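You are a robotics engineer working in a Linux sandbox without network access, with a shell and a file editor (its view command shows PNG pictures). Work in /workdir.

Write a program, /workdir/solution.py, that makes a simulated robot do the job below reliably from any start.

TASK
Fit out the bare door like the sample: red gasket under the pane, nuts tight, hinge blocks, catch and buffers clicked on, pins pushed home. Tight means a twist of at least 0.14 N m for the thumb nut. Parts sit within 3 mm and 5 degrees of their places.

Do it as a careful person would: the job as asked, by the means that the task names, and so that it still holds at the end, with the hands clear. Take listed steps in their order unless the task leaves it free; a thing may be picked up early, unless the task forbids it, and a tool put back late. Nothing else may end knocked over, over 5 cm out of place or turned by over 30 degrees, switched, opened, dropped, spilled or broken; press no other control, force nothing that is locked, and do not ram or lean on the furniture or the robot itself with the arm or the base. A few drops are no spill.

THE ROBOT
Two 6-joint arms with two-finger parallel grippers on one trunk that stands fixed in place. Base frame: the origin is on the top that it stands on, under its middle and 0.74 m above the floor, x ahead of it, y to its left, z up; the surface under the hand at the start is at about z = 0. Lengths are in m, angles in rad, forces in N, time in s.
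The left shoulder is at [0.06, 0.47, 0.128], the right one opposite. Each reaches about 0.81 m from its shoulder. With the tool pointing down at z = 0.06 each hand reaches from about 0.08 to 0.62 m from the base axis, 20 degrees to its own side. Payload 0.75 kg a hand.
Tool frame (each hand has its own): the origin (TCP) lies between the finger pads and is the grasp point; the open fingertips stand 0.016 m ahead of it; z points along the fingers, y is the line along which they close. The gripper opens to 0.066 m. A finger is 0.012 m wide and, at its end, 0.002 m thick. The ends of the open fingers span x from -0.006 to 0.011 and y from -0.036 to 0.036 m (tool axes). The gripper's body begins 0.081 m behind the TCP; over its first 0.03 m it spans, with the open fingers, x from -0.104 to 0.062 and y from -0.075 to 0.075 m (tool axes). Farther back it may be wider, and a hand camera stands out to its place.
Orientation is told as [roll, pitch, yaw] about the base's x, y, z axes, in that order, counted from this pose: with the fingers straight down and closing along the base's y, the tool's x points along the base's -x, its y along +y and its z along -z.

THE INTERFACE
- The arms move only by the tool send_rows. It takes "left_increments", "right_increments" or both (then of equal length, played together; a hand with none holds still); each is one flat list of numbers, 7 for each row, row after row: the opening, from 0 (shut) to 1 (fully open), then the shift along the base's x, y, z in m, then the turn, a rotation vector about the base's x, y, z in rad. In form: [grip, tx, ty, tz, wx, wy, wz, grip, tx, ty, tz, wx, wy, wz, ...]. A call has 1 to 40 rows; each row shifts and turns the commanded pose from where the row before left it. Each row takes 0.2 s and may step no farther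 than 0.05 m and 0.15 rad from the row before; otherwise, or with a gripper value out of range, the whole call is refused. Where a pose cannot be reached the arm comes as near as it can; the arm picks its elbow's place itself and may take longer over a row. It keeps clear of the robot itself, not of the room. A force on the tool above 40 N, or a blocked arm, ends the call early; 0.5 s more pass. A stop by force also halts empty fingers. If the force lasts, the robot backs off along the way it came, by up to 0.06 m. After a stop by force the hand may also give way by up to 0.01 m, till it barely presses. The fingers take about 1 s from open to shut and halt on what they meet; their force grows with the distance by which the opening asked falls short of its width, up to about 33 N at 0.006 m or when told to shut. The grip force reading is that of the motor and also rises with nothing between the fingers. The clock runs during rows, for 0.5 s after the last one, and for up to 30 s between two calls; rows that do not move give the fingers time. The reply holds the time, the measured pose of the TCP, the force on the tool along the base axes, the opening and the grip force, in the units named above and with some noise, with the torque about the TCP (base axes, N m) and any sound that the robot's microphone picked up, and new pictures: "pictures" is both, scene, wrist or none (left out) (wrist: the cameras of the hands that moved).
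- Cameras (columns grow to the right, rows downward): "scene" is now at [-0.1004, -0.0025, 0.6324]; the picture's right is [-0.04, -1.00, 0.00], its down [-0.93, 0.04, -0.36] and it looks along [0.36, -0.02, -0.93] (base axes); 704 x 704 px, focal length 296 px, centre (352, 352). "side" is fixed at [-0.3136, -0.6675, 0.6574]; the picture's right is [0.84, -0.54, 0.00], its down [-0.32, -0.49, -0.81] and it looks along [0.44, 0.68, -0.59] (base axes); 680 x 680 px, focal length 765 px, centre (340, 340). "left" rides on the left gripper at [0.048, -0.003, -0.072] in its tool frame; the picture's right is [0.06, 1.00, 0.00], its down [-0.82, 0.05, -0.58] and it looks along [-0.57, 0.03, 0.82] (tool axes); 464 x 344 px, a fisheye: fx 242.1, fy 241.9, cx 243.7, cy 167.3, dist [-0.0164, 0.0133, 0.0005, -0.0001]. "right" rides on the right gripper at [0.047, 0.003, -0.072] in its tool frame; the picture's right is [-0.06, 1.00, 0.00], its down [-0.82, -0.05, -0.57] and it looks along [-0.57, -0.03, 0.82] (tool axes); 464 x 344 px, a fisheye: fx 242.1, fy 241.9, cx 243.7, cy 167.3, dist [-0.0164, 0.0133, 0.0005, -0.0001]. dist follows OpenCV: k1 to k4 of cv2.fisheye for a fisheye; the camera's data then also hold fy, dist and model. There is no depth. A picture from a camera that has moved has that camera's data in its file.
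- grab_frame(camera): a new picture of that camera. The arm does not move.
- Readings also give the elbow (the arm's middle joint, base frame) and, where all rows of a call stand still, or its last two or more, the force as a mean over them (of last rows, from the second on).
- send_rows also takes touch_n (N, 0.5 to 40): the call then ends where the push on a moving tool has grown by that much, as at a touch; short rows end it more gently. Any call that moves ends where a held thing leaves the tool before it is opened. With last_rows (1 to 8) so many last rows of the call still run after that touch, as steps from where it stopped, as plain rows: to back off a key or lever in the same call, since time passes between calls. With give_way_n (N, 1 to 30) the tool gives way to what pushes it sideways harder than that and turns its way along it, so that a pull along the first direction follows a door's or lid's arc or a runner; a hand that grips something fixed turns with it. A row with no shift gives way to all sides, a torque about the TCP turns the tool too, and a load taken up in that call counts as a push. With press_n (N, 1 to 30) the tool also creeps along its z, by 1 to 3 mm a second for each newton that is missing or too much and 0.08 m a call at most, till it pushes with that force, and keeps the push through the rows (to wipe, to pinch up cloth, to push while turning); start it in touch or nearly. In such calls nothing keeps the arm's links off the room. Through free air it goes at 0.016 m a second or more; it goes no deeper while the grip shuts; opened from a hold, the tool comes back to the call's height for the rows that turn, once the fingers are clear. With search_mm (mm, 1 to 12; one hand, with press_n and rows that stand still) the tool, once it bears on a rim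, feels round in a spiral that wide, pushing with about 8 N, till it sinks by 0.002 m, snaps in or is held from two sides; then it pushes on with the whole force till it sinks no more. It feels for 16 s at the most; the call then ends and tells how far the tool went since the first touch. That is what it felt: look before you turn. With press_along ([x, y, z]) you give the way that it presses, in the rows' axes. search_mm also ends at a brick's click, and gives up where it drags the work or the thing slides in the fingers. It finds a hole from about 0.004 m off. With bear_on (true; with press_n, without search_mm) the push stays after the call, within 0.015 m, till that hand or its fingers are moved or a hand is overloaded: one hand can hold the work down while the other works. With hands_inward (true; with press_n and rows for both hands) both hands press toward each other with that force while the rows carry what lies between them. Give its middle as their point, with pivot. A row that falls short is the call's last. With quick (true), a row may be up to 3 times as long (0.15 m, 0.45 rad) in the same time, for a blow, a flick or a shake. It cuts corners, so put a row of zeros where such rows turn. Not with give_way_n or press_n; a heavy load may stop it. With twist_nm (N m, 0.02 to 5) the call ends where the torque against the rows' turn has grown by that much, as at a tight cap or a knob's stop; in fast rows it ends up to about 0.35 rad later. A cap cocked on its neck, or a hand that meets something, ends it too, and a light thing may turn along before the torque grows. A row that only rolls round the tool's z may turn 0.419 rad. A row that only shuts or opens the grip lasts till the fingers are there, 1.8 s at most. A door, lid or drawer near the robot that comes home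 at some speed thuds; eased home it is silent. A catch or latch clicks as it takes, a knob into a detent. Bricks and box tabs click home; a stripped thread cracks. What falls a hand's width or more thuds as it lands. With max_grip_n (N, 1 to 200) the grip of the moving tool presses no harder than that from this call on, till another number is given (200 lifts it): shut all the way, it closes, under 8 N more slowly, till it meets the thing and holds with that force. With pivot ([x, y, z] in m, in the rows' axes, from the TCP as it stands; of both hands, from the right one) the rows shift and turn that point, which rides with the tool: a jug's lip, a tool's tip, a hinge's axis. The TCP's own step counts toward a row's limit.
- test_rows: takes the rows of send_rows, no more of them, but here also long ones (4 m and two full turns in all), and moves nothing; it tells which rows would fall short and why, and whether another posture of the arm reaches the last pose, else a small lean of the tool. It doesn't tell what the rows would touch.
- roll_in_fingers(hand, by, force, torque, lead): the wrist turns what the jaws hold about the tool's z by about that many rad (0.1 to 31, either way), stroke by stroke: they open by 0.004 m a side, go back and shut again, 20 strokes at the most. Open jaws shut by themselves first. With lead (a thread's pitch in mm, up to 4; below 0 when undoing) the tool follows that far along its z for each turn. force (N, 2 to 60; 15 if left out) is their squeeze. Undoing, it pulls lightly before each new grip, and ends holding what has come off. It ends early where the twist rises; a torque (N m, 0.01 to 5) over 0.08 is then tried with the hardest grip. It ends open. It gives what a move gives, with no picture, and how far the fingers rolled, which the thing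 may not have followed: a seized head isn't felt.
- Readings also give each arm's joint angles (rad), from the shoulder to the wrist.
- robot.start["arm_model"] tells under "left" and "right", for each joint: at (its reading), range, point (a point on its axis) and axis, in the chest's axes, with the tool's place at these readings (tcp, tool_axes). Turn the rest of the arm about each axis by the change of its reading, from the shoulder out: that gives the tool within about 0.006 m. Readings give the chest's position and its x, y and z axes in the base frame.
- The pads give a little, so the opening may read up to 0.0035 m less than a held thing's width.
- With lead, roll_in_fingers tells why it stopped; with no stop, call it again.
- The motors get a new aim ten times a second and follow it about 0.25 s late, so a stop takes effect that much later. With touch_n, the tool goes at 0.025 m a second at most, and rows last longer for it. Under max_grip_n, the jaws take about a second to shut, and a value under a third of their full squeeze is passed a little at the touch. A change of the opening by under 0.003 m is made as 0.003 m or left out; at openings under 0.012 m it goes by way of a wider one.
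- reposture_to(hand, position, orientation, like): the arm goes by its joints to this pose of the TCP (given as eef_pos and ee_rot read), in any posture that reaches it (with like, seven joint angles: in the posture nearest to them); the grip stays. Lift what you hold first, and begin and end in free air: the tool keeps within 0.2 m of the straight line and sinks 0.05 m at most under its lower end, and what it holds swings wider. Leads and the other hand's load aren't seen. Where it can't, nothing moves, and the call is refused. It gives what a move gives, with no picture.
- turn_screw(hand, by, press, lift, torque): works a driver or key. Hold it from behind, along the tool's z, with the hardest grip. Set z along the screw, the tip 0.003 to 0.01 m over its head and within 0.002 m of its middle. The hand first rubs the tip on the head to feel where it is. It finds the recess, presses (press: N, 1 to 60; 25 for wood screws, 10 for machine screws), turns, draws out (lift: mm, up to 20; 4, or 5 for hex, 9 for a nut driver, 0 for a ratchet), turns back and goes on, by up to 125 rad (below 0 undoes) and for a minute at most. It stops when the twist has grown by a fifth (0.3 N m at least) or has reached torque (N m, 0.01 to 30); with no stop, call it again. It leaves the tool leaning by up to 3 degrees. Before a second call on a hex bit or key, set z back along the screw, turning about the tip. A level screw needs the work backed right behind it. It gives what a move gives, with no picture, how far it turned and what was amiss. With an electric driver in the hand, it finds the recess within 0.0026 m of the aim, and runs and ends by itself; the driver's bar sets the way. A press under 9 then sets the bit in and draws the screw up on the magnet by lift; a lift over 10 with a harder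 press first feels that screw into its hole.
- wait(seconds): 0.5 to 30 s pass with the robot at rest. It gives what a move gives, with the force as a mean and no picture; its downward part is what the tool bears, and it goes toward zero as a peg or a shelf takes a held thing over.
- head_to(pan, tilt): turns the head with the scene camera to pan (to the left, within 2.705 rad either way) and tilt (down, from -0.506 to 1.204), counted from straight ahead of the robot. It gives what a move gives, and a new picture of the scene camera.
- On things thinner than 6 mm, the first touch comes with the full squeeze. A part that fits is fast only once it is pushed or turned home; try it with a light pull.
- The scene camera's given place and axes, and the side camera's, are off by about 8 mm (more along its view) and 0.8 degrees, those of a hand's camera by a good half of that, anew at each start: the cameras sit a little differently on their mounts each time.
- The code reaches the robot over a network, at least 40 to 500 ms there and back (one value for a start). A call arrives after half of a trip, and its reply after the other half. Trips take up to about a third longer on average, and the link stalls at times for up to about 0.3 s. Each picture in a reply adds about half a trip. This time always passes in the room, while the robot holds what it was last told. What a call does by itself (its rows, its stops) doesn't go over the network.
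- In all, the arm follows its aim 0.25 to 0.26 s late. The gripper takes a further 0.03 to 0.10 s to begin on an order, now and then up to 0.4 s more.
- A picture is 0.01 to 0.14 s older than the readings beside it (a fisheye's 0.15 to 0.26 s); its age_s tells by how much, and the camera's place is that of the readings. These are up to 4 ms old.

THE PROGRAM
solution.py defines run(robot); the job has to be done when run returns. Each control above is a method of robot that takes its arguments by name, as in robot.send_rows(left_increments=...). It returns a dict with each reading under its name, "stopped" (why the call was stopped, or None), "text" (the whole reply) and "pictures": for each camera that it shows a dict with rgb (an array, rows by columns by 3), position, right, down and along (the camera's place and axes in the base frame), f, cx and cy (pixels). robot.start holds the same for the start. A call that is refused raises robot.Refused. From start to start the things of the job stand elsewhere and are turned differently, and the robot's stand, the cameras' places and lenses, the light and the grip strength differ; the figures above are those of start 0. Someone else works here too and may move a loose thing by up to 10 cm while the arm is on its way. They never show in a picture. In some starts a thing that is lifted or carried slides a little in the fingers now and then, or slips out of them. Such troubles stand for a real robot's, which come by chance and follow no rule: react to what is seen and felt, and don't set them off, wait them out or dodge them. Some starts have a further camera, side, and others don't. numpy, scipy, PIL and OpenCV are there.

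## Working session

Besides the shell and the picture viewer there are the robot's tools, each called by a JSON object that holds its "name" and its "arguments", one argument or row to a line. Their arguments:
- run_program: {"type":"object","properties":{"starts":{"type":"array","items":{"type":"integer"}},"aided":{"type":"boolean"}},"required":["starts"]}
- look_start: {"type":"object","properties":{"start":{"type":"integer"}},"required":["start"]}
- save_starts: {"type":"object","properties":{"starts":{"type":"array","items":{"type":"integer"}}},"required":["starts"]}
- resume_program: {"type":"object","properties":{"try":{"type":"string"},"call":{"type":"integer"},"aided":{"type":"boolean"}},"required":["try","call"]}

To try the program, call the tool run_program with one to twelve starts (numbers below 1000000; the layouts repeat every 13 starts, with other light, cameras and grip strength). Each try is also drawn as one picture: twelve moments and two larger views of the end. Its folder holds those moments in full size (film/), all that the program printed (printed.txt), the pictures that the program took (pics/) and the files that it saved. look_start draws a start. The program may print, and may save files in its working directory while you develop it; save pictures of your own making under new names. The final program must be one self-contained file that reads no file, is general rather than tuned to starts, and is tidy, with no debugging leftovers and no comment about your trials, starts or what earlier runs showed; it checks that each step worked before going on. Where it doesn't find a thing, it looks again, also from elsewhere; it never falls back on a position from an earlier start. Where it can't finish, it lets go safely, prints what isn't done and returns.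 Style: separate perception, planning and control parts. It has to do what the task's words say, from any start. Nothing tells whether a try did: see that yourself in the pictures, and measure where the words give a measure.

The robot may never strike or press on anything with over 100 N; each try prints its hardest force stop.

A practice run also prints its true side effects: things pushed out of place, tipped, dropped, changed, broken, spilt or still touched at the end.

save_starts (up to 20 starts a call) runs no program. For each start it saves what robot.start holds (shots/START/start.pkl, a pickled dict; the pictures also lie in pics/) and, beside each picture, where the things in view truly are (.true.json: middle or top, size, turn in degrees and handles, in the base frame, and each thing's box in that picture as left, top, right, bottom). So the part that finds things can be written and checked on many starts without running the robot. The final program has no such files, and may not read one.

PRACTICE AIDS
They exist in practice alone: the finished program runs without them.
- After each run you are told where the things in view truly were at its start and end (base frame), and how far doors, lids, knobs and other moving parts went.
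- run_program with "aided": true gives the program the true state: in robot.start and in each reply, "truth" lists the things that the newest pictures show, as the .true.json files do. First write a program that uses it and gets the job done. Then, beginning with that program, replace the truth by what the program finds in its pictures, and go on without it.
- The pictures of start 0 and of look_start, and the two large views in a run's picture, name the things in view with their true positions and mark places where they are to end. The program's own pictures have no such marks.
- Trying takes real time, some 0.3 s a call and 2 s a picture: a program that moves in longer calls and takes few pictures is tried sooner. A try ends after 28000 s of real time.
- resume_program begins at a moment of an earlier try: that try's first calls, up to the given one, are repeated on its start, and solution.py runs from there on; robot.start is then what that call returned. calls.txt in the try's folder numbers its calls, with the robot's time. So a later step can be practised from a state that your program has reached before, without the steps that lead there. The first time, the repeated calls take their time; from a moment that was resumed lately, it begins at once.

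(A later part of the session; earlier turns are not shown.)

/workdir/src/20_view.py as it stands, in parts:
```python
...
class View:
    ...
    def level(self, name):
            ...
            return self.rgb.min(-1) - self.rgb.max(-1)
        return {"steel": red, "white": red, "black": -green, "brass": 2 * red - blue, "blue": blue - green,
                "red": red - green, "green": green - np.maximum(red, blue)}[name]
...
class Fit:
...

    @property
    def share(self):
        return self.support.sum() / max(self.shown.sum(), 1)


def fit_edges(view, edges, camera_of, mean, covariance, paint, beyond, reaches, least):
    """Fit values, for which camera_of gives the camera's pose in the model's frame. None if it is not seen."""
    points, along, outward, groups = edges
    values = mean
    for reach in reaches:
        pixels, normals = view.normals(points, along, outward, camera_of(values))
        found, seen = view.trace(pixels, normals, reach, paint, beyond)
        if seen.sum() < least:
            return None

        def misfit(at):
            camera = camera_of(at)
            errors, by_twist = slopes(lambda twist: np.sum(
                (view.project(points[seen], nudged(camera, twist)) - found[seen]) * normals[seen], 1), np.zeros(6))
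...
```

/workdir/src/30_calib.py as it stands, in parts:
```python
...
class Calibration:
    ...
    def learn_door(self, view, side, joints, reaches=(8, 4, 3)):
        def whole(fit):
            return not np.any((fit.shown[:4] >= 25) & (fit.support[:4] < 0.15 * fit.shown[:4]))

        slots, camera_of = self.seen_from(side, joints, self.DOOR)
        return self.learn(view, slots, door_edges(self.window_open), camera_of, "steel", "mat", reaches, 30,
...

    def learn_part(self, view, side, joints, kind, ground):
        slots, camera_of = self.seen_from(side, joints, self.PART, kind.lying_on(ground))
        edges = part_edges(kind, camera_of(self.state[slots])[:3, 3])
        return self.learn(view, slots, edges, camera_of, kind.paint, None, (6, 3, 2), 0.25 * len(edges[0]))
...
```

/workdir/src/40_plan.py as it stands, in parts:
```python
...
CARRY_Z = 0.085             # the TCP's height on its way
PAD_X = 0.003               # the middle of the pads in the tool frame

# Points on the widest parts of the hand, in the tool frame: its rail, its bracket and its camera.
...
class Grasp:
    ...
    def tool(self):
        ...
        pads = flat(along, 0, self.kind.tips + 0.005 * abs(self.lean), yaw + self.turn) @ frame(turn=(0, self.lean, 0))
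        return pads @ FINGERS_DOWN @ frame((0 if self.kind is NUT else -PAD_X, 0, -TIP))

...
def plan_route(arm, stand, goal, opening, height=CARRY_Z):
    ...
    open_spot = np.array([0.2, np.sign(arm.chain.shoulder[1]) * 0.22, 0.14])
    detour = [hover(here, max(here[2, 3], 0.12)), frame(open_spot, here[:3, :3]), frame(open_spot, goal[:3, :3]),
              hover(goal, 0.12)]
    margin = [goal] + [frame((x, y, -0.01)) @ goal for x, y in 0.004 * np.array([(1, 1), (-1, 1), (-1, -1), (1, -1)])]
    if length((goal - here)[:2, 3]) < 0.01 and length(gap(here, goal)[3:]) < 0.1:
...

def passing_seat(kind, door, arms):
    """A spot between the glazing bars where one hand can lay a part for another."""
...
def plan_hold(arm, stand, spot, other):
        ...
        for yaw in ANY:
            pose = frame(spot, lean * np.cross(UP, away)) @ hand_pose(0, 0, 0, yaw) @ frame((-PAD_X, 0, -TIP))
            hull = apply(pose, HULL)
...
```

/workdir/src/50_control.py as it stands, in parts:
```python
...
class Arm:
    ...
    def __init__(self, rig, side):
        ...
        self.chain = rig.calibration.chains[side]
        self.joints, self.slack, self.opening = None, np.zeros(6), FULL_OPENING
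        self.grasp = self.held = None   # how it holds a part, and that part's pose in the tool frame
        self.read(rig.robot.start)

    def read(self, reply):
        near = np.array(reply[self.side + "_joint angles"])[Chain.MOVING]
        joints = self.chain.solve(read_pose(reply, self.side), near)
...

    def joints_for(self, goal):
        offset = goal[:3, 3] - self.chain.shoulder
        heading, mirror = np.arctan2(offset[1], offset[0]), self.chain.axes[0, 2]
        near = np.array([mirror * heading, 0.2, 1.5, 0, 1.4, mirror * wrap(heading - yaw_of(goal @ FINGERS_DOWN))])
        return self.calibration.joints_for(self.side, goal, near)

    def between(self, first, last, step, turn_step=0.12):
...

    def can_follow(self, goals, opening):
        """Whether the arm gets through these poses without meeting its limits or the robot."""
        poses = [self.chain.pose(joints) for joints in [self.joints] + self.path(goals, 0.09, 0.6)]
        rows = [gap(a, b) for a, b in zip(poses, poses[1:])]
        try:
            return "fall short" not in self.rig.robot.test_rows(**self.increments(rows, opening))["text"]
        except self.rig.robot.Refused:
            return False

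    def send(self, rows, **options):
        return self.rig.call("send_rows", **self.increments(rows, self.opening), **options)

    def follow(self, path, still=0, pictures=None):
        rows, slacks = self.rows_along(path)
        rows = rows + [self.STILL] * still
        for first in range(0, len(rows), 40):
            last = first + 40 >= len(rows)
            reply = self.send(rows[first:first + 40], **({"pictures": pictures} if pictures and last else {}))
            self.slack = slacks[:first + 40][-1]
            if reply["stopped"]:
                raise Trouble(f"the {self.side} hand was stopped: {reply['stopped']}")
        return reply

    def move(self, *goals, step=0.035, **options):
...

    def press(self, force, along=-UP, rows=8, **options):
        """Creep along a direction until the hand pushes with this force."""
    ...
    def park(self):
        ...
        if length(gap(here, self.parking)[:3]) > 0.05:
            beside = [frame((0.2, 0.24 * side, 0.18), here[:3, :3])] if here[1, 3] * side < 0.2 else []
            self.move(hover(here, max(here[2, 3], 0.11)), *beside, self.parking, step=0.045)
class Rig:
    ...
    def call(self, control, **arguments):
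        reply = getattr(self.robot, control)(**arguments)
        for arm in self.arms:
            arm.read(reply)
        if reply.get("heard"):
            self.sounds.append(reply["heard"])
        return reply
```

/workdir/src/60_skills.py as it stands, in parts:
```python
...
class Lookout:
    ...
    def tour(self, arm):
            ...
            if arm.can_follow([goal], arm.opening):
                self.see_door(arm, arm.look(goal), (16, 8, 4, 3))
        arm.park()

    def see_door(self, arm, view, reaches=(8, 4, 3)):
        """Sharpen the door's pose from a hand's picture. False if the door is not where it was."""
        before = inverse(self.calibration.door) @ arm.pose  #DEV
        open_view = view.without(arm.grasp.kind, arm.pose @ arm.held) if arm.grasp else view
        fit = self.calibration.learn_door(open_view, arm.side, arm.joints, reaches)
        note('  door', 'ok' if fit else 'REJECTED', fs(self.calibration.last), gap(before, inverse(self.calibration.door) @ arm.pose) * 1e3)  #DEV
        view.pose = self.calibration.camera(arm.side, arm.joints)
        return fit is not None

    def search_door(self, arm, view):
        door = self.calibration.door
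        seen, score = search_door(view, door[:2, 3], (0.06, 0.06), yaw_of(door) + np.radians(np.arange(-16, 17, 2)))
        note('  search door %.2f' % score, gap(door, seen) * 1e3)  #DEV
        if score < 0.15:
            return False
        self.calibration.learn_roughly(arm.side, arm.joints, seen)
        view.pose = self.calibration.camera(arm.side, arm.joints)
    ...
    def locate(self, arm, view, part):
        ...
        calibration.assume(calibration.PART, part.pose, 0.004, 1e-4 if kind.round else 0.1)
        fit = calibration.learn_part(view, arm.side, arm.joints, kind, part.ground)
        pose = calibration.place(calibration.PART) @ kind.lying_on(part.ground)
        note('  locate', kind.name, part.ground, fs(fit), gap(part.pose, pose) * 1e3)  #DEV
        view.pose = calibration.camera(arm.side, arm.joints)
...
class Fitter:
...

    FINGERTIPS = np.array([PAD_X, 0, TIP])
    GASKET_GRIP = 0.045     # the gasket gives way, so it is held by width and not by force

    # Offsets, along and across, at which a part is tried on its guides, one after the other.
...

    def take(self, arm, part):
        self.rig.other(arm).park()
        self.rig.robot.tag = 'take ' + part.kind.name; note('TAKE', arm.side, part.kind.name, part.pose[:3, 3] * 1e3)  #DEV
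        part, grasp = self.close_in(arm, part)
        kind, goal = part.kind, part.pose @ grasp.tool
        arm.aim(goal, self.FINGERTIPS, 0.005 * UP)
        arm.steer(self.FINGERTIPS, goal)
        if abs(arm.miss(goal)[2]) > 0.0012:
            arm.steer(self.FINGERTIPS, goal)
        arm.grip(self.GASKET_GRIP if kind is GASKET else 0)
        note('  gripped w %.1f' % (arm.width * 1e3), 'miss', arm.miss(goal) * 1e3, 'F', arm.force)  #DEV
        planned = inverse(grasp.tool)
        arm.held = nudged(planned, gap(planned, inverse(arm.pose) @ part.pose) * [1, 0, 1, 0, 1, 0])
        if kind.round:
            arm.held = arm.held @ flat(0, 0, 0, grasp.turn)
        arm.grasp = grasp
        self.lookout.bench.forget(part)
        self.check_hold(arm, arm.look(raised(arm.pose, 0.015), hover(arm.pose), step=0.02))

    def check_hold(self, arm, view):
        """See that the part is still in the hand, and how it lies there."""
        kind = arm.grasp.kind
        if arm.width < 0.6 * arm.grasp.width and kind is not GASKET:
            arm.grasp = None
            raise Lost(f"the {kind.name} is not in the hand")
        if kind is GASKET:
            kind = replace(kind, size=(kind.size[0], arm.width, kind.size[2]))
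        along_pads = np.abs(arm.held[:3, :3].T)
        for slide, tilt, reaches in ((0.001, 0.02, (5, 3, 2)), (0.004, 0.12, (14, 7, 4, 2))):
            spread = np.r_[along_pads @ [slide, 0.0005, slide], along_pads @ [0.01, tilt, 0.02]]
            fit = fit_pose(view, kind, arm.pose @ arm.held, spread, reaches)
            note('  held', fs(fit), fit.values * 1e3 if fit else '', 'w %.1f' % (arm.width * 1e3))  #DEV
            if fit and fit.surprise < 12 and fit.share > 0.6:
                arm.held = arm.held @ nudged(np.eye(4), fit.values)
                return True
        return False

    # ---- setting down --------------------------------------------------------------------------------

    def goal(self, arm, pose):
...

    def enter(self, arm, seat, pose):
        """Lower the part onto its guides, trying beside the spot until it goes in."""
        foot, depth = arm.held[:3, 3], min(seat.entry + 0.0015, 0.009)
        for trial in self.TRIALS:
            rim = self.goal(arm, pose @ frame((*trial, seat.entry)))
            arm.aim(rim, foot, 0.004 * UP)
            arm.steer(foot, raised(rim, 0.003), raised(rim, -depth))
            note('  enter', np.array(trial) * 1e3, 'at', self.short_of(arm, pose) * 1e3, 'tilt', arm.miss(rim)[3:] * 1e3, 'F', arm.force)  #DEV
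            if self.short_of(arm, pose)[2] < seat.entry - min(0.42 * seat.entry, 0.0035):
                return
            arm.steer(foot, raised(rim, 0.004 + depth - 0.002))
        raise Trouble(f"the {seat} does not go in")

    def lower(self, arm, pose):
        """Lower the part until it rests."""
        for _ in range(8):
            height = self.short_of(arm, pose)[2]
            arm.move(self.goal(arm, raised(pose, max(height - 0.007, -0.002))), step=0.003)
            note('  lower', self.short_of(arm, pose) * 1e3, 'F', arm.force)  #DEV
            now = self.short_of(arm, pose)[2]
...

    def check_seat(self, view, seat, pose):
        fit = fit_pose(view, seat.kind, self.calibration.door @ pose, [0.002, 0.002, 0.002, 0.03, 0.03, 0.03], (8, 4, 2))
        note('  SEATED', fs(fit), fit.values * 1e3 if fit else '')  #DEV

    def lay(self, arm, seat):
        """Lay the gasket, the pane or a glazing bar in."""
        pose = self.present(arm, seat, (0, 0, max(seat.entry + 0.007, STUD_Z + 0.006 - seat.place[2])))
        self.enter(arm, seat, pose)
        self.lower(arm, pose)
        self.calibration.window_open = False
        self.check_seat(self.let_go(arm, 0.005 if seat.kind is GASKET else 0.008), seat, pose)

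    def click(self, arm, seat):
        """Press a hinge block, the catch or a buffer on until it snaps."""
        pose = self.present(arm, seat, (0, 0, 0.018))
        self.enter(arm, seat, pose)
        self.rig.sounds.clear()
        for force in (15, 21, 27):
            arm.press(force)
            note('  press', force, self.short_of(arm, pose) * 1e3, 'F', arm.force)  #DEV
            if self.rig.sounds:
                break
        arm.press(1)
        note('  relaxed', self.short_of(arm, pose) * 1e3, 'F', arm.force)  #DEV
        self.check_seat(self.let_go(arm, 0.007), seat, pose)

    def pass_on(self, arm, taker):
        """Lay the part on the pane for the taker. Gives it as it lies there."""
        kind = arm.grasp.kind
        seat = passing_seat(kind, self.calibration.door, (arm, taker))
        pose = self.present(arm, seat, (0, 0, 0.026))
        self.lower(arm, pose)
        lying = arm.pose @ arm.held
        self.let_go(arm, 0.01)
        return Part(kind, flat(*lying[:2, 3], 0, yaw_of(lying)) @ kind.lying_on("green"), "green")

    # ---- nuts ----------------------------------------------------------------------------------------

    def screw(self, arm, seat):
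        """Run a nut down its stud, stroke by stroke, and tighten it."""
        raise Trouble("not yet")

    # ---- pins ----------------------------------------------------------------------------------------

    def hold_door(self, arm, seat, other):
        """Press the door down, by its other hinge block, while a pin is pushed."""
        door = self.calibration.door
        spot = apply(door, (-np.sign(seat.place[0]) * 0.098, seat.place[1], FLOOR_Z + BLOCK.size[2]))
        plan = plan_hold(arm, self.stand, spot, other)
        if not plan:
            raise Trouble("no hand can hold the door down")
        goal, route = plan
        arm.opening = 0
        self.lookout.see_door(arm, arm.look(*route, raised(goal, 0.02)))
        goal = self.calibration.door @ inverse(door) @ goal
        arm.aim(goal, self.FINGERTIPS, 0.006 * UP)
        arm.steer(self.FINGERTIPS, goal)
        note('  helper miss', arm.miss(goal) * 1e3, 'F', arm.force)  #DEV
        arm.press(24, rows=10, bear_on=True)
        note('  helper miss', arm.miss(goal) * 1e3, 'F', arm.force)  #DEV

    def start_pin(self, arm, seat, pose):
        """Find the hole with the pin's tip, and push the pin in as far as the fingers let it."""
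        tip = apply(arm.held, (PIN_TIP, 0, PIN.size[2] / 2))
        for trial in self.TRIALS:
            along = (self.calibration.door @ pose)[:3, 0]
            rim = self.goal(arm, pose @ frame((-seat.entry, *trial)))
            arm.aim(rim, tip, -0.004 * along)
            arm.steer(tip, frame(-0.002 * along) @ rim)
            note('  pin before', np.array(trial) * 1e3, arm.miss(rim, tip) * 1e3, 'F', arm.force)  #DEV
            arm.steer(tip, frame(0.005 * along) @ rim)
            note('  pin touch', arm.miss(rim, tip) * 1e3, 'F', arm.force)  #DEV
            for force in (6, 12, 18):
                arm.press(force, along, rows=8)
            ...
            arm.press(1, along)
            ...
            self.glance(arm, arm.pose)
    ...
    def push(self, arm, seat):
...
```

```bash
cd /workdir; ./py - <<'EOF'
from lg import *
np.set_printoptions(precision=2)
L=load('009_start1'); st=start_of(L)
for s in SIDES:
    ch=Chain(st,s); print(s,ch.axes[5],ch.tool[:3,2],ch.axes[0])
for run in ('009_start1','009_start2','009_start3'):
  L=load(run)
  print(run,[(e['n'],e['r']['left_grip_width'],e['r']['left_grip_force']) for e in L[30:46] if 'left_grip_width' in e['r']])
print(L[41]['r']['truth'][:3])
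EOF
./py tools/pics.py 009_1:122-123,127,130,132,151 009_3:120-122 -s 0.9 -c 4
```

```text
left [ 0.01 -0.02  1.00] [-0.01  0.02 -1.00] [ 0.00  0.00 -1.00]
right [-0.01 -0.02 -1.00] [-0.01 -0.02 -1.00] [ 0.00  0.00  1.00]
009_start1 [(31, 0.066, 0.0), (32, 0.066, 0.0), (33, 0.066, 0.1), (34, 0.0454, 1.1), (35, 0.0453, 0.1), (38, 0.0453, 0.1), (39, 0.0453, 0.0), (40, 0.0453, 0.0), (41, 0.0451, 0.1), (42, 0.046, 2.6), (43, 0.0574, 0.0), (44, 0.0574, 0.1)]
009_start2 [(31, 0.066, 0.0), (32, 0.066, 0.1), (33, 0.066, 0.0), (34, 0.0454, 1.1), (35, 0.0454, 1.3), (38, 0.0451, 0.0), (39, 0.0451, 0.1), (40, 0.0451, 0.0), (41, 0.0449, 0.1), (42, 0.0449, 0.1), (43, 0.0561, 0.1), (44, 0.0568, 0.1)]
009_start3 [(31, 0.0659, 0.1), (32, 0.0659, 0.0), (33, 0.0659, 0.0), (34, 0.0441, 1.3), (35, 0.0441, 1.1), (38, 0.0441, 1.5), (39, 0.0441, 1.1), (40, 0.0441, 1.1), (41, 0.0441, 0.6), (42, 0.0437, 0.1), (43, 0.0569, 0.0), (44, 0.0569, 0.2)]
[{'name': 'bare housing door', 'centre': [0.185, 0.094, 0.016], 'size': [0.25, 0.14, 0.032], 'yaw': -100.0, 'tilt': 0, 'foot_top_z': [0.0, 0.032]}, {'name': 'window gasket', 'centre': [0.184, 0.094, 0.006], 'size': [0.116, 0.052, 0.004], 'yaw': -100.0, 'tilt': 0, 'foot_top_z': [0.004, 0.008]}, {'name': 'laser window pane', 'centre': [0.347, 0.334, 0.019], 'size': [0.116, 0.052, 0.006], 'yaw': -85.0, 'tilt': 0, 'foot_top_z': [0.016, 0.022]}]
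```

View /workdir/view/a.png

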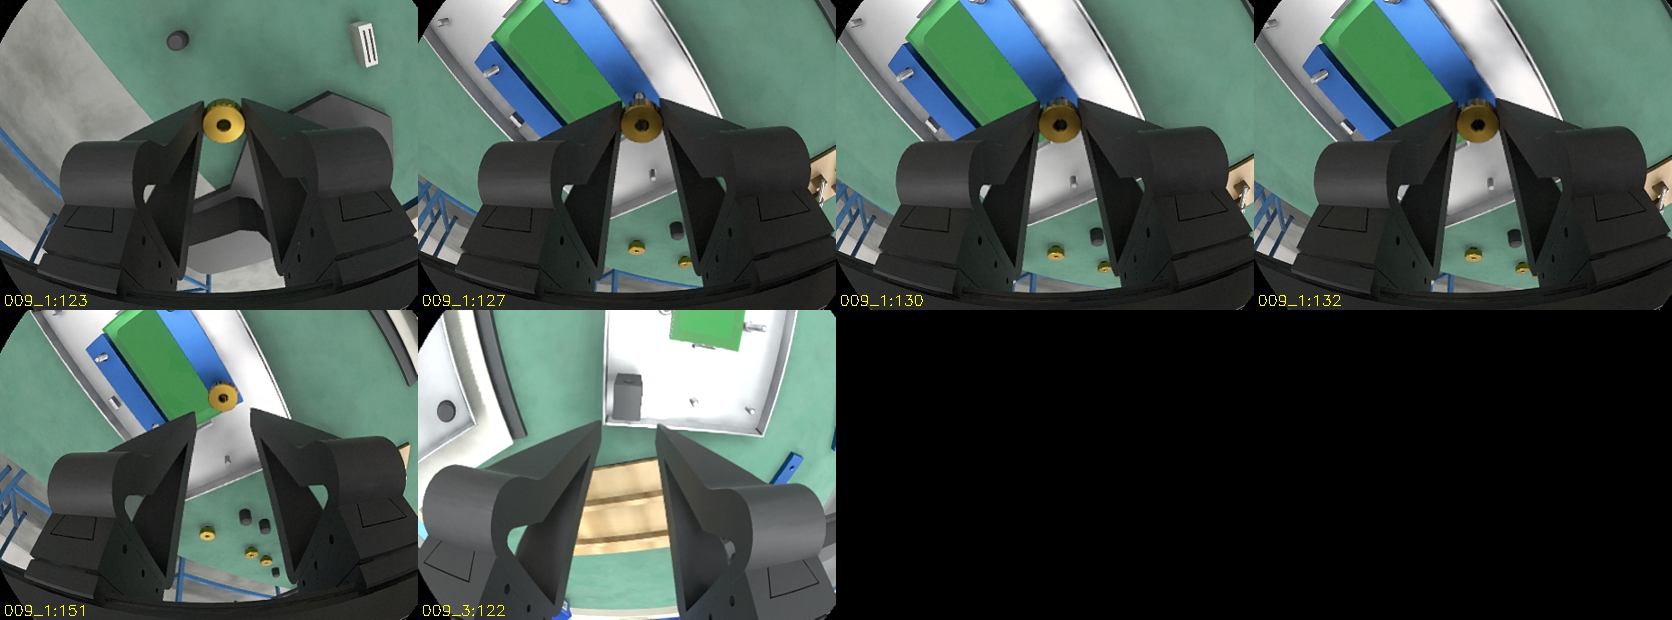

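```bash
cd /workdir; cp -r src old/src_009; python3 - <<'EOF'
import re
def sub(path, a, b):
    s=open(path).read(); assert s.count(a)==1, (path, a, s.count(a)); open(path,'w').write(s.replace(a,b))

sub('src/20_view.py','"brass": 2 * red - blue','"brass": red - blue')

sub('src/30_calib.py','''        def whole(fit):
            return not np.any((fit.shown[:4] >= 25) & (fit.support[:4] < 0.15 * fit.shown[:4]))
''','''        def whole(fit):
            shown, support = (counts[:4].reshape(2, 2).sum(1) for counts in (fit.shown, fit.support))
            return not np.any((shown >= 25) & (support < 0.15 * shown))
''')
sub('src/30_calib.py','''    def learn_part(self, view, side, joints, kind, ground):
        slots, camera_of = self.seen_from(side, joints, self.PART, kind.lying_on(ground))
''','''    def learn_part(self, view, side, joints, kind, lie):
        slots, camera_of = self.seen_from(side, joints, self.PART, lie)
''')

sub('src/40_plan.py','''    detour = [hover(here, max(here[2, 3], 0.12)), frame(open_spot, here[:3, :3]), frame(open_spot, goal[:3, :3]),
              hover(goal, 0.12)]
''','''    detour = [hover(here, max(here[2, 3], 0.12)), arm.swung(here, open_spot), arm.swung(goal, open_spot),
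              hover(goal, 0.12)]
''')
sub('src/40_plan.py','''def passing_seat(''','''def plan_stroke(arm, stand):
    """The least and the greatest roll of the wrist at which the hand, where it is, keeps clear of things."""
    def free(roll):
        poses = [arm.pose @ flat(0, 0, 0, angle) for angle in np.linspace(0, roll - arm.roll, 12)]
        return min(stand_clearance(stand, pose) for pose in poses) > 0.004 and arm.can_roll(roll - arm.roll)

    return [next((roll for roll in np.linspace(end, arm.roll, 5)[:-1] if free(roll)), arm.roll) for end in (-2.85, 2.85)]


def passing_seat(''')

p='src/50_control.py'
sub(p,'''        self.grasp = self.held = None   # how it holds a part, and that part's pose in the tool frame
''','''        self.grasp = self.held = None   # how it holds a part, and that part's pose in the tool frame
        self.overhang = 0.0             # how much farther the fingertips reach than they seem to
        self.axis = -UP                 # the tool's z as commanded; only turns about it leave the other joints still
        self.mirror = np.sign(self.chain.axes[5] @ self.chain.tool[:3, 2])
''')
sub(p,'''    def joints_for(self, goal):
        offset = goal[:3, 3] - self.chain.shoulder
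        heading, mirror = np.arctan2(offset[1], offset[0]), self.chain.axes[0, 2]
        near = np.array([mirror * heading, 0.2, 1.5, 0, 1.4, mirror * wrap(heading - yaw_of(goal @ FINGERS_DOWN))])
        return self.calibration.joints_for(self.side, goal, near)
''','''    @property
    def roll(self):
        """The last joint's angle, counted the way in which a nut is tightened."""
        return self.mirror * self.joints[5]

    def heading(self, place):
        offset = place - self.chain.shoulder
        return np.arctan2(offset[1], offset[0])

    def swung(self, pose, place):
        """The pose taken to another place without a roll of the wrist."""
        return frame(place, turn_matrix(UP * wrap(self.heading(place) - self.heading(pose[:3, 3]))) @ pose[:3, :3])

    def joints_for(self, goal):
        heading = self.heading(goal[:3, 3])
        near = [self.mirror * heading, 0.2, 1.5, 0, 1.4, self.mirror * wrap(heading - yaw_of(goal @ FINGERS_DOWN))]
        return self.calibration.joints_for(self.side, goal, np.array(near))
''')
sub(p,'''    def can_follow(self, goals, opening):
        """Whether the arm gets through these poses without meeting its limits or the robot."""
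        poses = [self.chain.pose(joints) for joints in [self.joints] + self.path(goals, 0.09, 0.6)]
        rows = [gap(a, b) for a, b in zip(poses, poses[1:])]
        try:
            return "fall short" not in self.rig.robot.test_rows(**self.increments(rows, opening))["text"]
        except self.rig.robot.Refused:
            return False

    def send(self, rows, **options):
        return self.rig.call("send_rows", **self.increments(rows, self.opening), **options)

    def follow(self, path, still=0, pictures=None):
        rows, slacks = self.rows_along(path)
        rows = rows + [self.STILL] * still
        for first in range(0, len(rows), 40):
            last = first + 40 >= len(rows)
            reply = self.send(rows[first:first + 40], **({"pictures": pictures} if pictures and last else {}))
            self.slack = slacks[:first + 40][-1]
            if reply["stopped"]:
                raise Trouble(f"the {self.side} hand was stopped: {reply['stopped']}")
        return reply
''','''    def can_play(self, rows, opening):
        """Whether the arm gets through these rows without meeting its limits or the robot."""
        try:
            return "fall short" not in self.rig.robot.test_rows(**self.increments(rows, opening))["text"]
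        except self.rig.robot.Refused:
            return False

    def can_follow(self, goals, opening):
        poses = [self.chain.pose(joints) for joints in [self.joints] + self.path(goals, 0.09, 0.6)]
        return self.can_play([gap(a, b) for a, b in zip(poses, poses[1:])], opening)

    def can_roll(self, angle):
        return self.can_play(self.roll_rows(angle, 0.4), self.opening)

    def send(self, rows, **options):
        reply = self.rig.call("send_rows", **self.increments(rows, self.opening), **options)
        if not reply["stopped"]:
            for row in rows:
                self.axis = turn_matrix(row[3:]) @ self.axis
        elif "twist_nm" not in options:
            self.axis = self.chain.pose(self.joints + self.SAG)[:3, 2]
        return reply

    def follow(self, path, still=0, pictures=None):
        rows, slacks = self.rows_along(path)
        rows = rows + [self.STILL] * still
        for first in range(0, len(rows), 40):
            last = first + 40 >= len(rows)
            reply = self.send(rows[first:first + 40], **({"pictures": pictures} if pictures and last else {}))
            self.slack = slacks[:first + 40][-1]
            if reply["stopped"]:
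                raise Trouble(f"the {self.side} hand was stopped: {reply['stopped']}")
        self.lag = path[-1] - self.joints
        return reply
''')
sub(p,'''        self.joints, self.slack, self.opening = None, np.zeros(6), FULL_OPENING
''','''        self.joints, self.slack, self.lag, self.opening = None, np.zeros(6), np.zeros(6), FULL_OPENING
''')
sub(p,'''    def press(self, force''','''    def sink(self, point, goal):
        """Lower a point of the tool in gentle dips till it is below the goal. False if it is held up on the way."""
        radius = length(self.pose[:2, 3] - self.chain.shoulder[:2])
        dip = np.clip(0.0035 * (radius / 0.35) ** 2, 0.003, 0.007)
        height = -self.miss(goal, point)[2]
        while height > 0:
            self.steer(point, raised(goal, height - dip))
            before, height = height, -self.miss(goal, point)[2]
            note('    dip %.1f: %.1f' % (dip * 1e3, (before - height) * 1e3), self.miss(goal, point)[:3] * -1e3, 'F', self.force)  #DEV
            if before - height < 0.7 * dip:
                self.slack = self.slack + self.lag * np.eye(6)[1]
            if before - height < 0.35 * dip:
                break
        return height <= 0

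    def roll_rows(self, angle, step):
        count = int(abs(angle) / step) + 1
        return [np.r_[0, 0, 0, self.axis * angle / count]] * count

    def roll_to(self, roll, step=0.41, still=0, **options):
        """Turn the last joint alone."""
        angle = roll - self.roll
        self.slack = np.r_[self.slack[:5], self.mirror * np.sign(angle) * self.PLAY[5]]
        return self.send(self.roll_rows(angle, step) + [self.STILL] * still, **options)

    def find_axis(self, roll):
        """Roll by about half a turn in free air, and learn the commanded axis from how the wrist sways."""
        joints, angle = self.joints, roll - self.roll
        self.roll_to(roll, still=1)
        across = np.linalg.svd(self.axis[None])[2][1:].T
        rates = np.linalg.inv(self.chain.walk(joints)[1])[3:5, 3:]
        sway = rates @ np.cross(self.axis, ((turn_matrix(self.axis * angle) - np.eye(3)) @ across).T).T
        error = across @ np.linalg.solve(sway, (self.joints - joints)[3:5])
        note('  axis error', error * 1e3, 'sway', (self.joints - joints) * 1e3)  #DEV
        self.axis = unit(self.axis + turn_matrix(self.axis * angle) @ error)

    def press(self, force''')
sub(p,'''[frame((0.2, 0.24 * side, 0.18), here[:3, :3])]''','''[self.swung(here, np.array([0.2, 0.24 * side, 0.18]))]''')
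sub(p,'''        reply = getattr(self.robot, control)(**arguments)
''','''        try:
            reply = getattr(self.robot, control)(**arguments)
        except self.robot.Refused as refusal:
            raise Trouble(f"a move was refused: {refusal}") from refusal
''')
EOF
sed -n 1,5p src/60_skills.py >/dev/null; ./py - <<'EOF'
from lg import *
L=load('009_start1'); st=start_of(L)
for s in SIDES:
    ch=Chain(st,s); print(s,np.sign(ch.axes[5]@ch.tool[:3,2]),ch.axes[0,2])
EOF
```

```text
left -1.0 -0.9999999999989999
right 1.0 0.9999999999989999
```

```bash
cd /workdir; python3 - <<'EOF'
def sub(path, a, b):
    s=open(path).read(); assert s.count(a)==1, (path, a, s.count(a)); open(path,'w').write(s.replace(a,b))
def between(path, a, b, new):
    s=open(path).read(); i=s.index(a); j=s.index(b,i) if b else len(s); open(path,'w').write(s[:i]+new+s[j:])
p='src/50_control.py'
between(p,'    def sink(','    def roll_rows','''    def sink(self, point, goal):
        """Lower a point of the tool in gentle dips till it is below the goal. False if it is held up on the way."""
        radius = length(self.pose[:2, 3] - self.chain.shoulder[:2])
        dip = np.clip(0.0035 * (radius / 0.35) ** 2, 0.003, 0.007)
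        heights, excess = [-self.miss(goal, point)[2]], 0.0
        while heights[-1] > 0:
            self.steer(point, raised(goal, heights[-1] - dip))
            heights.append(-self.miss(goal, point)[2])
            share = (heights[-2] - heights[-1]) / dip
            excess = excess + self.lag * np.eye(6)[1] if share < 0.7 else 0.0
            note('    dip %.1f: %.2f' % (dip * 1e3, share), self.miss(goal, point)[:3] * -1e3, 'F', self.force)  #DEV
            if share < 0.35 and len(heights) > 2:
                break
        self.slack = self.slack + excess
        return heights[-1] <= 0

    def touch(self, goal):
        """Set the shut fingers down on what lies at the goal."""
        self.aim(goal, FINGERTIPS, 0.005 * UP)
        return not self.sink(FINGERTIPS, raised(goal, -0.005))

''')
sub('src/40_plan.py','''PAD_X = 0.003               # the middle of the pads in the tool frame
''','''FINGERTIPS = np.array([0.003, 0, TIP])
''')
sub('src/40_plan.py','''frame((0 if self.kind is NUT else -PAD_X, 0, -TIP))''','''frame(-FINGERTIPS * [self.kind is not NUT, 1, 1])''')
sub('src/40_plan.py','''hand_pose(0, 0, 0, yaw) @ frame((-PAD_X, 0, -TIP))''','''hand_pose(0, 0, 0, yaw) @ frame(-FINGERTIPS)''')

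p='src/60_skills.py'
s=open(p).read().replace('self.FINGERTIPS','FINGERTIPS'); open(p,'w').write(s)
sub(p,'''                self.see_door(arm, arm.look(goal), (16, 8, 4, 3))
        arm.park()
''','''                self.see_door(arm, arm.look(goal), (16, 8, 4, 3))
        self.feel_floor(arm)
        arm.park()

    def feel_floor(self, arm):
        """Touch the door's floor, to learn how far the fingertips truly reach."""
        def goal():
            spot = min(apply(self.calibration.door, [(u, 0.02, FLOOR_Z) for u in (-0.08, 0.08)]),
                       key=lambda place: length(place - arm.chain.shoulder))
            return hand_pose(*spot, arm.heading(spot)) @ frame(-FINGERTIPS)

        arm.opening = 0.04
        if arm.can_follow([hover(goal()), goal()], 0) and self.see_door(arm, arm.look(hover(goal()), raised(goal(), 0.03))):
            arm.grip(0)
            if arm.touch(raised(goal(), 0.002)):
                arm.overhang = -arm.miss(goal())[2]
            note('OVERHANG', arm.side, '%.1f' % (arm.overhang * 1e3))  #DEV
            arm.move(raised(goal(), 0.025), step=0.01)
''')
sub(p,'''        fit = calibration.learn_part(view, arm.side, arm.joints, kind, part.ground)
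        pose = calibration.place(calibration.PART) @ kind.lying_on(part.ground)
''','''        lie = inverse(calibration.place(calibration.PART)) @ part.pose
        fit = calibration.learn_part(view, arm.side, arm.joints, kind, lie)
        pose = calibration.place(calibration.PART) @ lie
''')
sub(p,'''    FINGERTIPS = np.array([PAD_X, 0, TIP])
    GASKET_GRIP = 0.045     # the gasket gives way, so it is held by width and not by force
''','''    GASKET_GRIPS = (0.033, 0.045)   # the gasket gives way, so it is held by width: on its way, and going in
''')
between(p,'    def take(self','    # ---- setting down','''    def take(self, arm, part):
        self.rig.other(arm).park()
        self.rig.robot.tag = 'take ' + part.kind.name; note('TAKE', arm.side, part.kind.name, part.pose[:3, 3] * 1e3)  #DEV
        part, grasp = self.close_in(arm, part)
        kind, goal = part.kind, raised(part.pose @ grasp.tool, arm.overhang)
        arm.aim(goal, FINGERTIPS, 0.005 * UP)
        arm.steer(FINGERTIPS, goal)
        if abs(arm.miss(goal)[2]) > 0.001:
            arm.steer(FINGERTIPS, goal)
        arm.grip(self.GASKET_GRIPS[0] if kind is GASKET else 0)
        note('  gripped w %.1f' % (arm.width * 1e3), 'miss', arm.miss(goal) * 1e3, 'F', arm.force)  #DEV
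        planned = inverse(grasp.tool)
        arm.held = nudged(planned, gap(planned, inverse(arm.pose) @ part.pose) * [1, 0, 1, 0, 1, 0])
        if kind.round:
            arm.held = arm.held @ flat(0, 0, 0, grasp.turn)
        arm.grasp = grasp
        self.lookout.bench.forget(part)
        self.check_hold(arm, arm.look(raised(arm.pose, 0.015), hover(arm.pose), step=0.02), doubt=4)

    def check_hold(self, arm, view, doubt=1):
        """See that the part is still in the hand, and how it lies there."""
        def fit(slide, tilt, reaches):
            along_pads = np.abs(arm.held[:3, :3].T)
            spread = np.r_[along_pads @ [slide, 0.0002 * doubt, slide], along_pads @ [0.005, tilt, 0.005 * doubt]]
            return fit_pose(view, shape, arm.pose @ arm.held, spread, reaches)

        kind = arm.grasp.kind
        shape = replace(kind, size=(kind.size[0], arm.width, kind.size[2])) if kind is GASKET else kind
        still, slid = fit(0.00025 * doubt, 0.005 * doubt, (4, 3, 2)), fit(0.004, 0.15, (14, 7, 4, 2))
        note('  held', *('| %s %s' % (fs(f).split(' ', 4)[:4], f.values * 1e3 if f else '') for f in (still, slid)), 'w %.1f' % (arm.width * 1e3))  #DEV
        if arm.width < 0.6 * arm.grasp.width or (kind is GASKET and not (still or slid)):
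            raise Lost(f"the {kind.name} is not in the hand")
        if slid and slid.share > 0.8 and (not still or still.surprise > 25 or slid.share > still.share + 0.15):
            note('  SLID')  #DEV
            arm.held = arm.held @ nudged(np.eye(4), slid.values)
        elif still and still.share > 0.8:
            arm.held = arm.held @ nudged(np.eye(4), still.values)

''')
between(p,'    def enter(self','    def lower(','''    def enter(self, arm, seat, pose):
        """Lower the part onto its guides, trying beside the spot until it goes in."""
        foot, depth = arm.held[:3, 3], min(0.45 * seat.entry, 0.0035)
        for number, trial in enumerate(self.TRIALS):
            if number and number % 5 == 0:
                self.calibration.doubt(self.calibration.DOOR, 0.001, 0.01)
                self.glance(arm, self.goal(arm, pose @ frame((0, 0, seat.entry + 0.01))))
            rim = self.goal(arm, pose @ frame((*trial, seat.entry)))
            if number % 5 == 0:
                arm.aim(rim, foot, 0.003 * UP)
            else:
                arm.steer(foot, raised(rim, 0.003))
            entered = arm.sink(foot, raised(rim, -depth))
            note('  enter', np.array(trial) * 1e3, 'at', self.short_of(arm, pose) * 1e3, 'tilt', arm.miss(rim)[3:] * 1e3, 'F', arm.force)  #DEV
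            if entered:
                return
        raise Trouble(f"the {seat} does not go in")

''')
between(p,'    def check_seat(','    def pass_on(','''    def check_seat(self, view, seat, pose):
        fit = fit_pose(view, seat.kind, self.calibration.door @ pose, [0.002, 0.002, 0.002, 0.03, 0.03, 0.03], (8, 4, 2))
        note('  SEATED', fs(fit), fit.values * 1e3 if fit else '')  #DEV

    def lay(self, arm, seat):
        """Lay the gasket, the pane or a glazing bar in."""
        pose = self.present(arm, seat, (0, 0, max(seat.entry + 0.007, STUD_Z + 0.006 - seat.place[2])))
        if seat.kind is GASKET:
            arm.grip(self.GASKET_GRIPS[1])
            self.glance(arm, arm.pose)
        self.enter(arm, seat, pose)
        self.lower(arm, pose)
        self.calibration.window_open = False
        self.check_seat(self.let_go(arm, 0.005 if seat.kind is GASKET else 0.008), seat, pose)

    def snaps(self, arm, forces):
        """Press down, harder each time, until a snap is heard."""
        for force in forces:
            if "snap" in str(self.rig.sounds):
                break
            arm.press(force)
            note('  press', force, 'z %.1f' % (1e3 * arm.pose[2, 3]), 'F', arm.force)  #DEV
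        arm.press(1)
        return "snap" in str(self.rig.sounds)

    def click(self, arm, seat):
        """Press a hinge block, the catch or a buffer on until it snaps; if need be, from above with shut fingers."""
        pose = self.present(arm, seat, (0, 0, 0.018))
        self.rig.sounds.clear()
        self.enter(arm, seat, pose)
        snapped = self.snaps(arm, (15, 21))
        note('  relaxed', self.short_of(arm, pose) * 1e3, 'F', arm.force, snapped)  #DEV
        self.check_seat(self.let_go(arm, 0.007), seat, pose)
        if not snapped:
            top = apply(self.calibration.door @ pose, (0, 0, seat.kind.size[2] + 0.001 + arm.overhang))
            arm.grip(0)
            arm.touch(hand_pose(*top, yaw_of(arm.pose @ FINGERS_DOWN)) @ frame(-FINGERTIPS))
            snapped = self.snaps(arm, (21, 27, 33))
            note('  pressed from above', snapped)  #DEV
            arm.move(raised(arm.pose, 0.015), hover(arm.pose), step=0.015)
        if not snapped:
            note('  NOT SNAPPED')  #DEV

''')
between(p,'    def screw(self','    # ---- pins','''    def screw(self, arm, seat):
        """Run a nut down its stud, stroke by stroke, and tighten it."""
        def say(text): note('  ', text, (inverse(self.calibration.door @ seat.pose()) @ arm.pose @ frame((0, 0, TIP)))[:3, 3] * 1e3, 'lean', arm.pose[:2, 2] * 1e3, 'roll %.2f' % arm.roll, 'F', arm.force, 'Tz %.3f' % -arm.torque[2], 'w %.1f' % (arm.width * 1e3))  #DEV
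        self.present(arm, seat, (0, 0, 0.02))
        first, last = plan_stroke(arm, self.stand)
        note('  stroke %.2f %.2f' % (first, last))  #DEV
        if last - first < 1.5:
            raise Trouble(f"there is no room to turn the {seat}")
        arm.roll_to(min(first + 2.6, last), still=1)
        arm.find_axis(first)
        pose = seat.pose(yaw_of(inverse(self.calibration.door) @ arm.pose @ arm.held))
        self.glance(arm, self.goal(arm, raised(pose, 0.02)))
        self.enter(arm, seat, pose)
        arm.sink(arm.held[:3, 3], self.goal(arm, raised(pose, 0.002)))
        say('rests')  #DEV
        step, grip = [(0.41, 200), (0.2, 200), (0.41, 12)][START % 3]
        for _ in range(int(60 / (last - first))):
            reply = arm.roll_to(last, step, twist_nm=0.1)
            say('turned')  #DEV
            if reply["stopped"]:
                break
            arm.follow([arm.joints])
            arm.grip(NUT.size[0] + 0.008)
            self.centre_on(arm, seat, arm.roll_to(first, still=2, pictures="wrist"))
            arm.opening = 0
            arm.send([arm.STILL], max_grip_n=grip)
            say('regripped')  #DEV
        for _ in range(12):
            arm.roll_to(arm.roll + 0.02, still=2)
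            say('tighten')  #DEV
            if -arm.torque[2] > 0.3:
                break
        arm.send([arm.STILL], max_grip_n=200)
        arm.roll_to(arm.roll - 0.01)
        self.check_seat(self.let_go(arm, 0.007), seat, pose)

    def centre_on(self, arm, seat, reply):
        """Bring the open fingers round the nut again, wherever the door has crept."""
        self.calibration.doubt(self.calibration.DOOR, 0.001, 0.01)
        self.lookout.see_door(arm, arm.view(reply))
        tips = apply(self.calibration.door, seat.place) + UP * (0.005 + arm.overhang)
        goal = hand_pose(*tips, yaw_of(arm.pose @ FINGERS_DOWN)) @ frame((0, 0, -TIP))
        for _ in range(2):
            miss = arm.miss(goal)
            note('    centre', miss * 1e3)  #DEV
            if length(miss[:2]) > 0.0006 or abs(miss[2]) > 0.0015:
                arm.steer(np.array([0, 0, TIP]), goal)

''')
sub(p,'''        arm.aim(goal, FINGERTIPS, 0.006 * UP)
        arm.steer(FINGERTIPS, goal)
''','''        arm.touch(raised(goal, arm.overhang))
''')
sub(p,'''        home = door @ pose @ flat(-0.031, 0) @ Grasp(PIN).tool
''','''        home = door @ pose @ flat(-0.031, 0, arm.overhang) @ Grasp(PIN).tool
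''')
EOF
cat > src/70_job.py <<'EOF'


# ======================================================================================================
# The job
# ======================================================================================================

class Job:
    """Goes through the seats in their order, and tries again where a step fails."""

    TRIES = 5

    def __init__(self, rig):
        self.rig, self.calibration = rig, rig.calibration
        self.lookout = Lookout(rig)
        self.fitter = Fitter(rig, self.lookout)
        self.stray = None   # a part that has left the hand, about where it fell

    def nearest_arm(self, place):
        return min(self.rig.arms, key=lambda arm: length(place[:2] - arm.chain.shoulder[:2]))

    def choose(self, kind):
        """The loose part of a kind that is easiest to get at."""
        def cost(part):
            arm = self.nearest_arm(part.pose[:3, 3])
            return min(awkwardness(arm, self.fitter.stand, part.pose @ grasp.tool) for grasp in grasps_of(kind))

        if self.stray:
            stray, self.stray = self.stray, None
            return stray
        for _ in range(2):
            parts = [part for part in self.lookout.bench.parts if part.kind is kind]
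            if parts:
                return min(parts, key=cost)
            self.lookout.survey()
        return Part(kind, self.calibration.door, "steel")

    def fetch(self, seat):
        """Get a part into a hand that can bring it to the seat. Gives that arm."""
        arm = next((arm for arm in self.rig.arms if arm.grasp), None)
        if not arm:
            part = self.choose(seat.kind)
            arm = self.nearest_arm(part.pose[:3, 3])
            self.fitter.take(arm, part)
        for _ in range(3):
            if arm.grasp.final and plan_seating(arm, self.fitter.stand, self.calibration.door, seat, arm.held):
                return arm
            if seat.kind in (GASKET, PANE, BAR):
                break
            taker = self.nearest_arm(apply(self.calibration.door, seat.place))
            part, arm = self.fitter.pass_on(arm, taker), taker
            self.fitter.take(arm, part)
        raise Trouble(f"no hand can bring the {seat}")

    def regroup(self):
        """After a failed step: lift the hands, and see what they hold and what lies where."""
        for arm in self.rig.arms:
            here = arm.pose
            view = arm.look(hover(here, max(here[2, 3], 0.1)), step=0.015)
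            if arm.grasp:
                try:
                    self.fitter.check_hold(arm, view)
                except Lost:
                    place = apply(here, arm.held[:3, 3])
                    self.stray = Part(arm.grasp.kind, flat(*place[:2], 0, yaw_of(here @ arm.held)), "mat")
                    arm.grasp = None
        if not any(arm.grasp for arm in self.rig.arms):
            self.lookout.survey()

    def fit(self, seat):
        fitter = self.fitter
        skill = {NUT: fitter.screw, PIN: fitter.push, BLOCK: fitter.click, CATCH: fitter.click,
                 BUFFER: fitter.click}.get(seat.kind, fitter.lay)
        for _ in range(self.TRIES):
            try:
                skill(self.fetch(seat), seat)
                self.rig.done.append(seat)
                return
            except Trouble as trouble:
                note('TROUBLE', trouble)  #DEV
                print(f"{seat}: {trouble}")
                self.regroup()
        raise Trouble(f"the {seat} could not be fitted")
EOF
cat > exp/j2.py <<'EOF'
def run(robot):
    global SPY
    SPY = spy = Spy(robot); rig = Rig(spy); spy.rig = rig
    try:
        job = Job(rig)
        job.TRIES = 3
        note('stand', np.array(job.fitter.stand) * 1e3, [(p.kind.name, p.pose[:2, 3].round(3).tolist()) for p in job.lookout.bench.parts])
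        seats = SEATS[:6] if START in (0, 1, 2) else SEATS[:2] + SEATS[8:10] + SEATS[15:]
        for seat in seats:
            job.fit(seat)
        job.lookout.survey()
    except Exception:
        note(traceback.format_exc())
EOF
grep -n PAD_X src/*.py; python3 tools/build.py exp/j2.py; ./py -m pyflakes solution.py 2>&1 | head
```

```text
python3.13: No module named pyflakes
```

```bash
cd /workdir; cat > tools/lint.py <<'EOF'
"""Undefined names and unknown attributes, roughly."""
import ast,sys,builtins,symtable
src=open('/workdir/solution.py').read(); tree=ast.parse(src)
top=symtable.symtable(src,'s','exec'); G={s.get_name() for s in top.get_symbols() if s.is_assigned() or s.is_imported() or s.is_namespace()}|set(dir(builtins))
def walk(t):
    for s in t.get_symbols():
        if s.is_global() and s.is_referenced() and s.get_name() not in G: print('undefined',s.get_name(),'in',t.get_name())
    for c in t.get_children(): walk(c)
walk(top)
defs=set()
for n in ast.walk(tree):
    if isinstance(n,(ast.FunctionDef,ast.ClassDef)): defs.add(n.name)
    if isinstance(n,ast.Attribute) and isinstance(n.ctx,ast.Store): defs.add(n.attr)
    if isinstance(n,ast.Name) and isinstance(n.ctx,ast.Store): defs.add(n.id)
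own={'self','arm','helper','taker','fitter','rig','lookout','calibration','seat','kind','grasp','part','view','job','bench','chain'}
for n in ast.walk(tree):
    if isinstance(n,ast.Attribute):
        b=n.value.id if isinstance(n.value,ast.Name) else n.value.attr if isinstance(n.value,ast.Attribute) else None
        if b in own and n.attr not in defs: print('attribute?',b,n.attr,n.lineno)
used={n.id for n in ast.walk(tree) if isinstance(n,ast.Name) and isinstance(n.ctx,ast.Load)}|{n.attr for n in ast.walk(tree) if isinstance(n,ast.Attribute) and isinstance(n.ctx,ast.Load)}
print('unused:',sorted(d for d in defs if d not in used and not d.startswith('_')))
print('long lines:',[i+1 for i,l in enumerate(src.split('\n')) if len(l)>120 and not l.endswith('#DEV')][:30])
EOF
python3 tools/lint.py
```

```text
unused: ['limits', 'run', 'truth']
long lines: [594, 825, 919, 1080, 1260, 1321, 1433, 1499, 1771, 1795, 1803, 1805, 1812, 1821]
```

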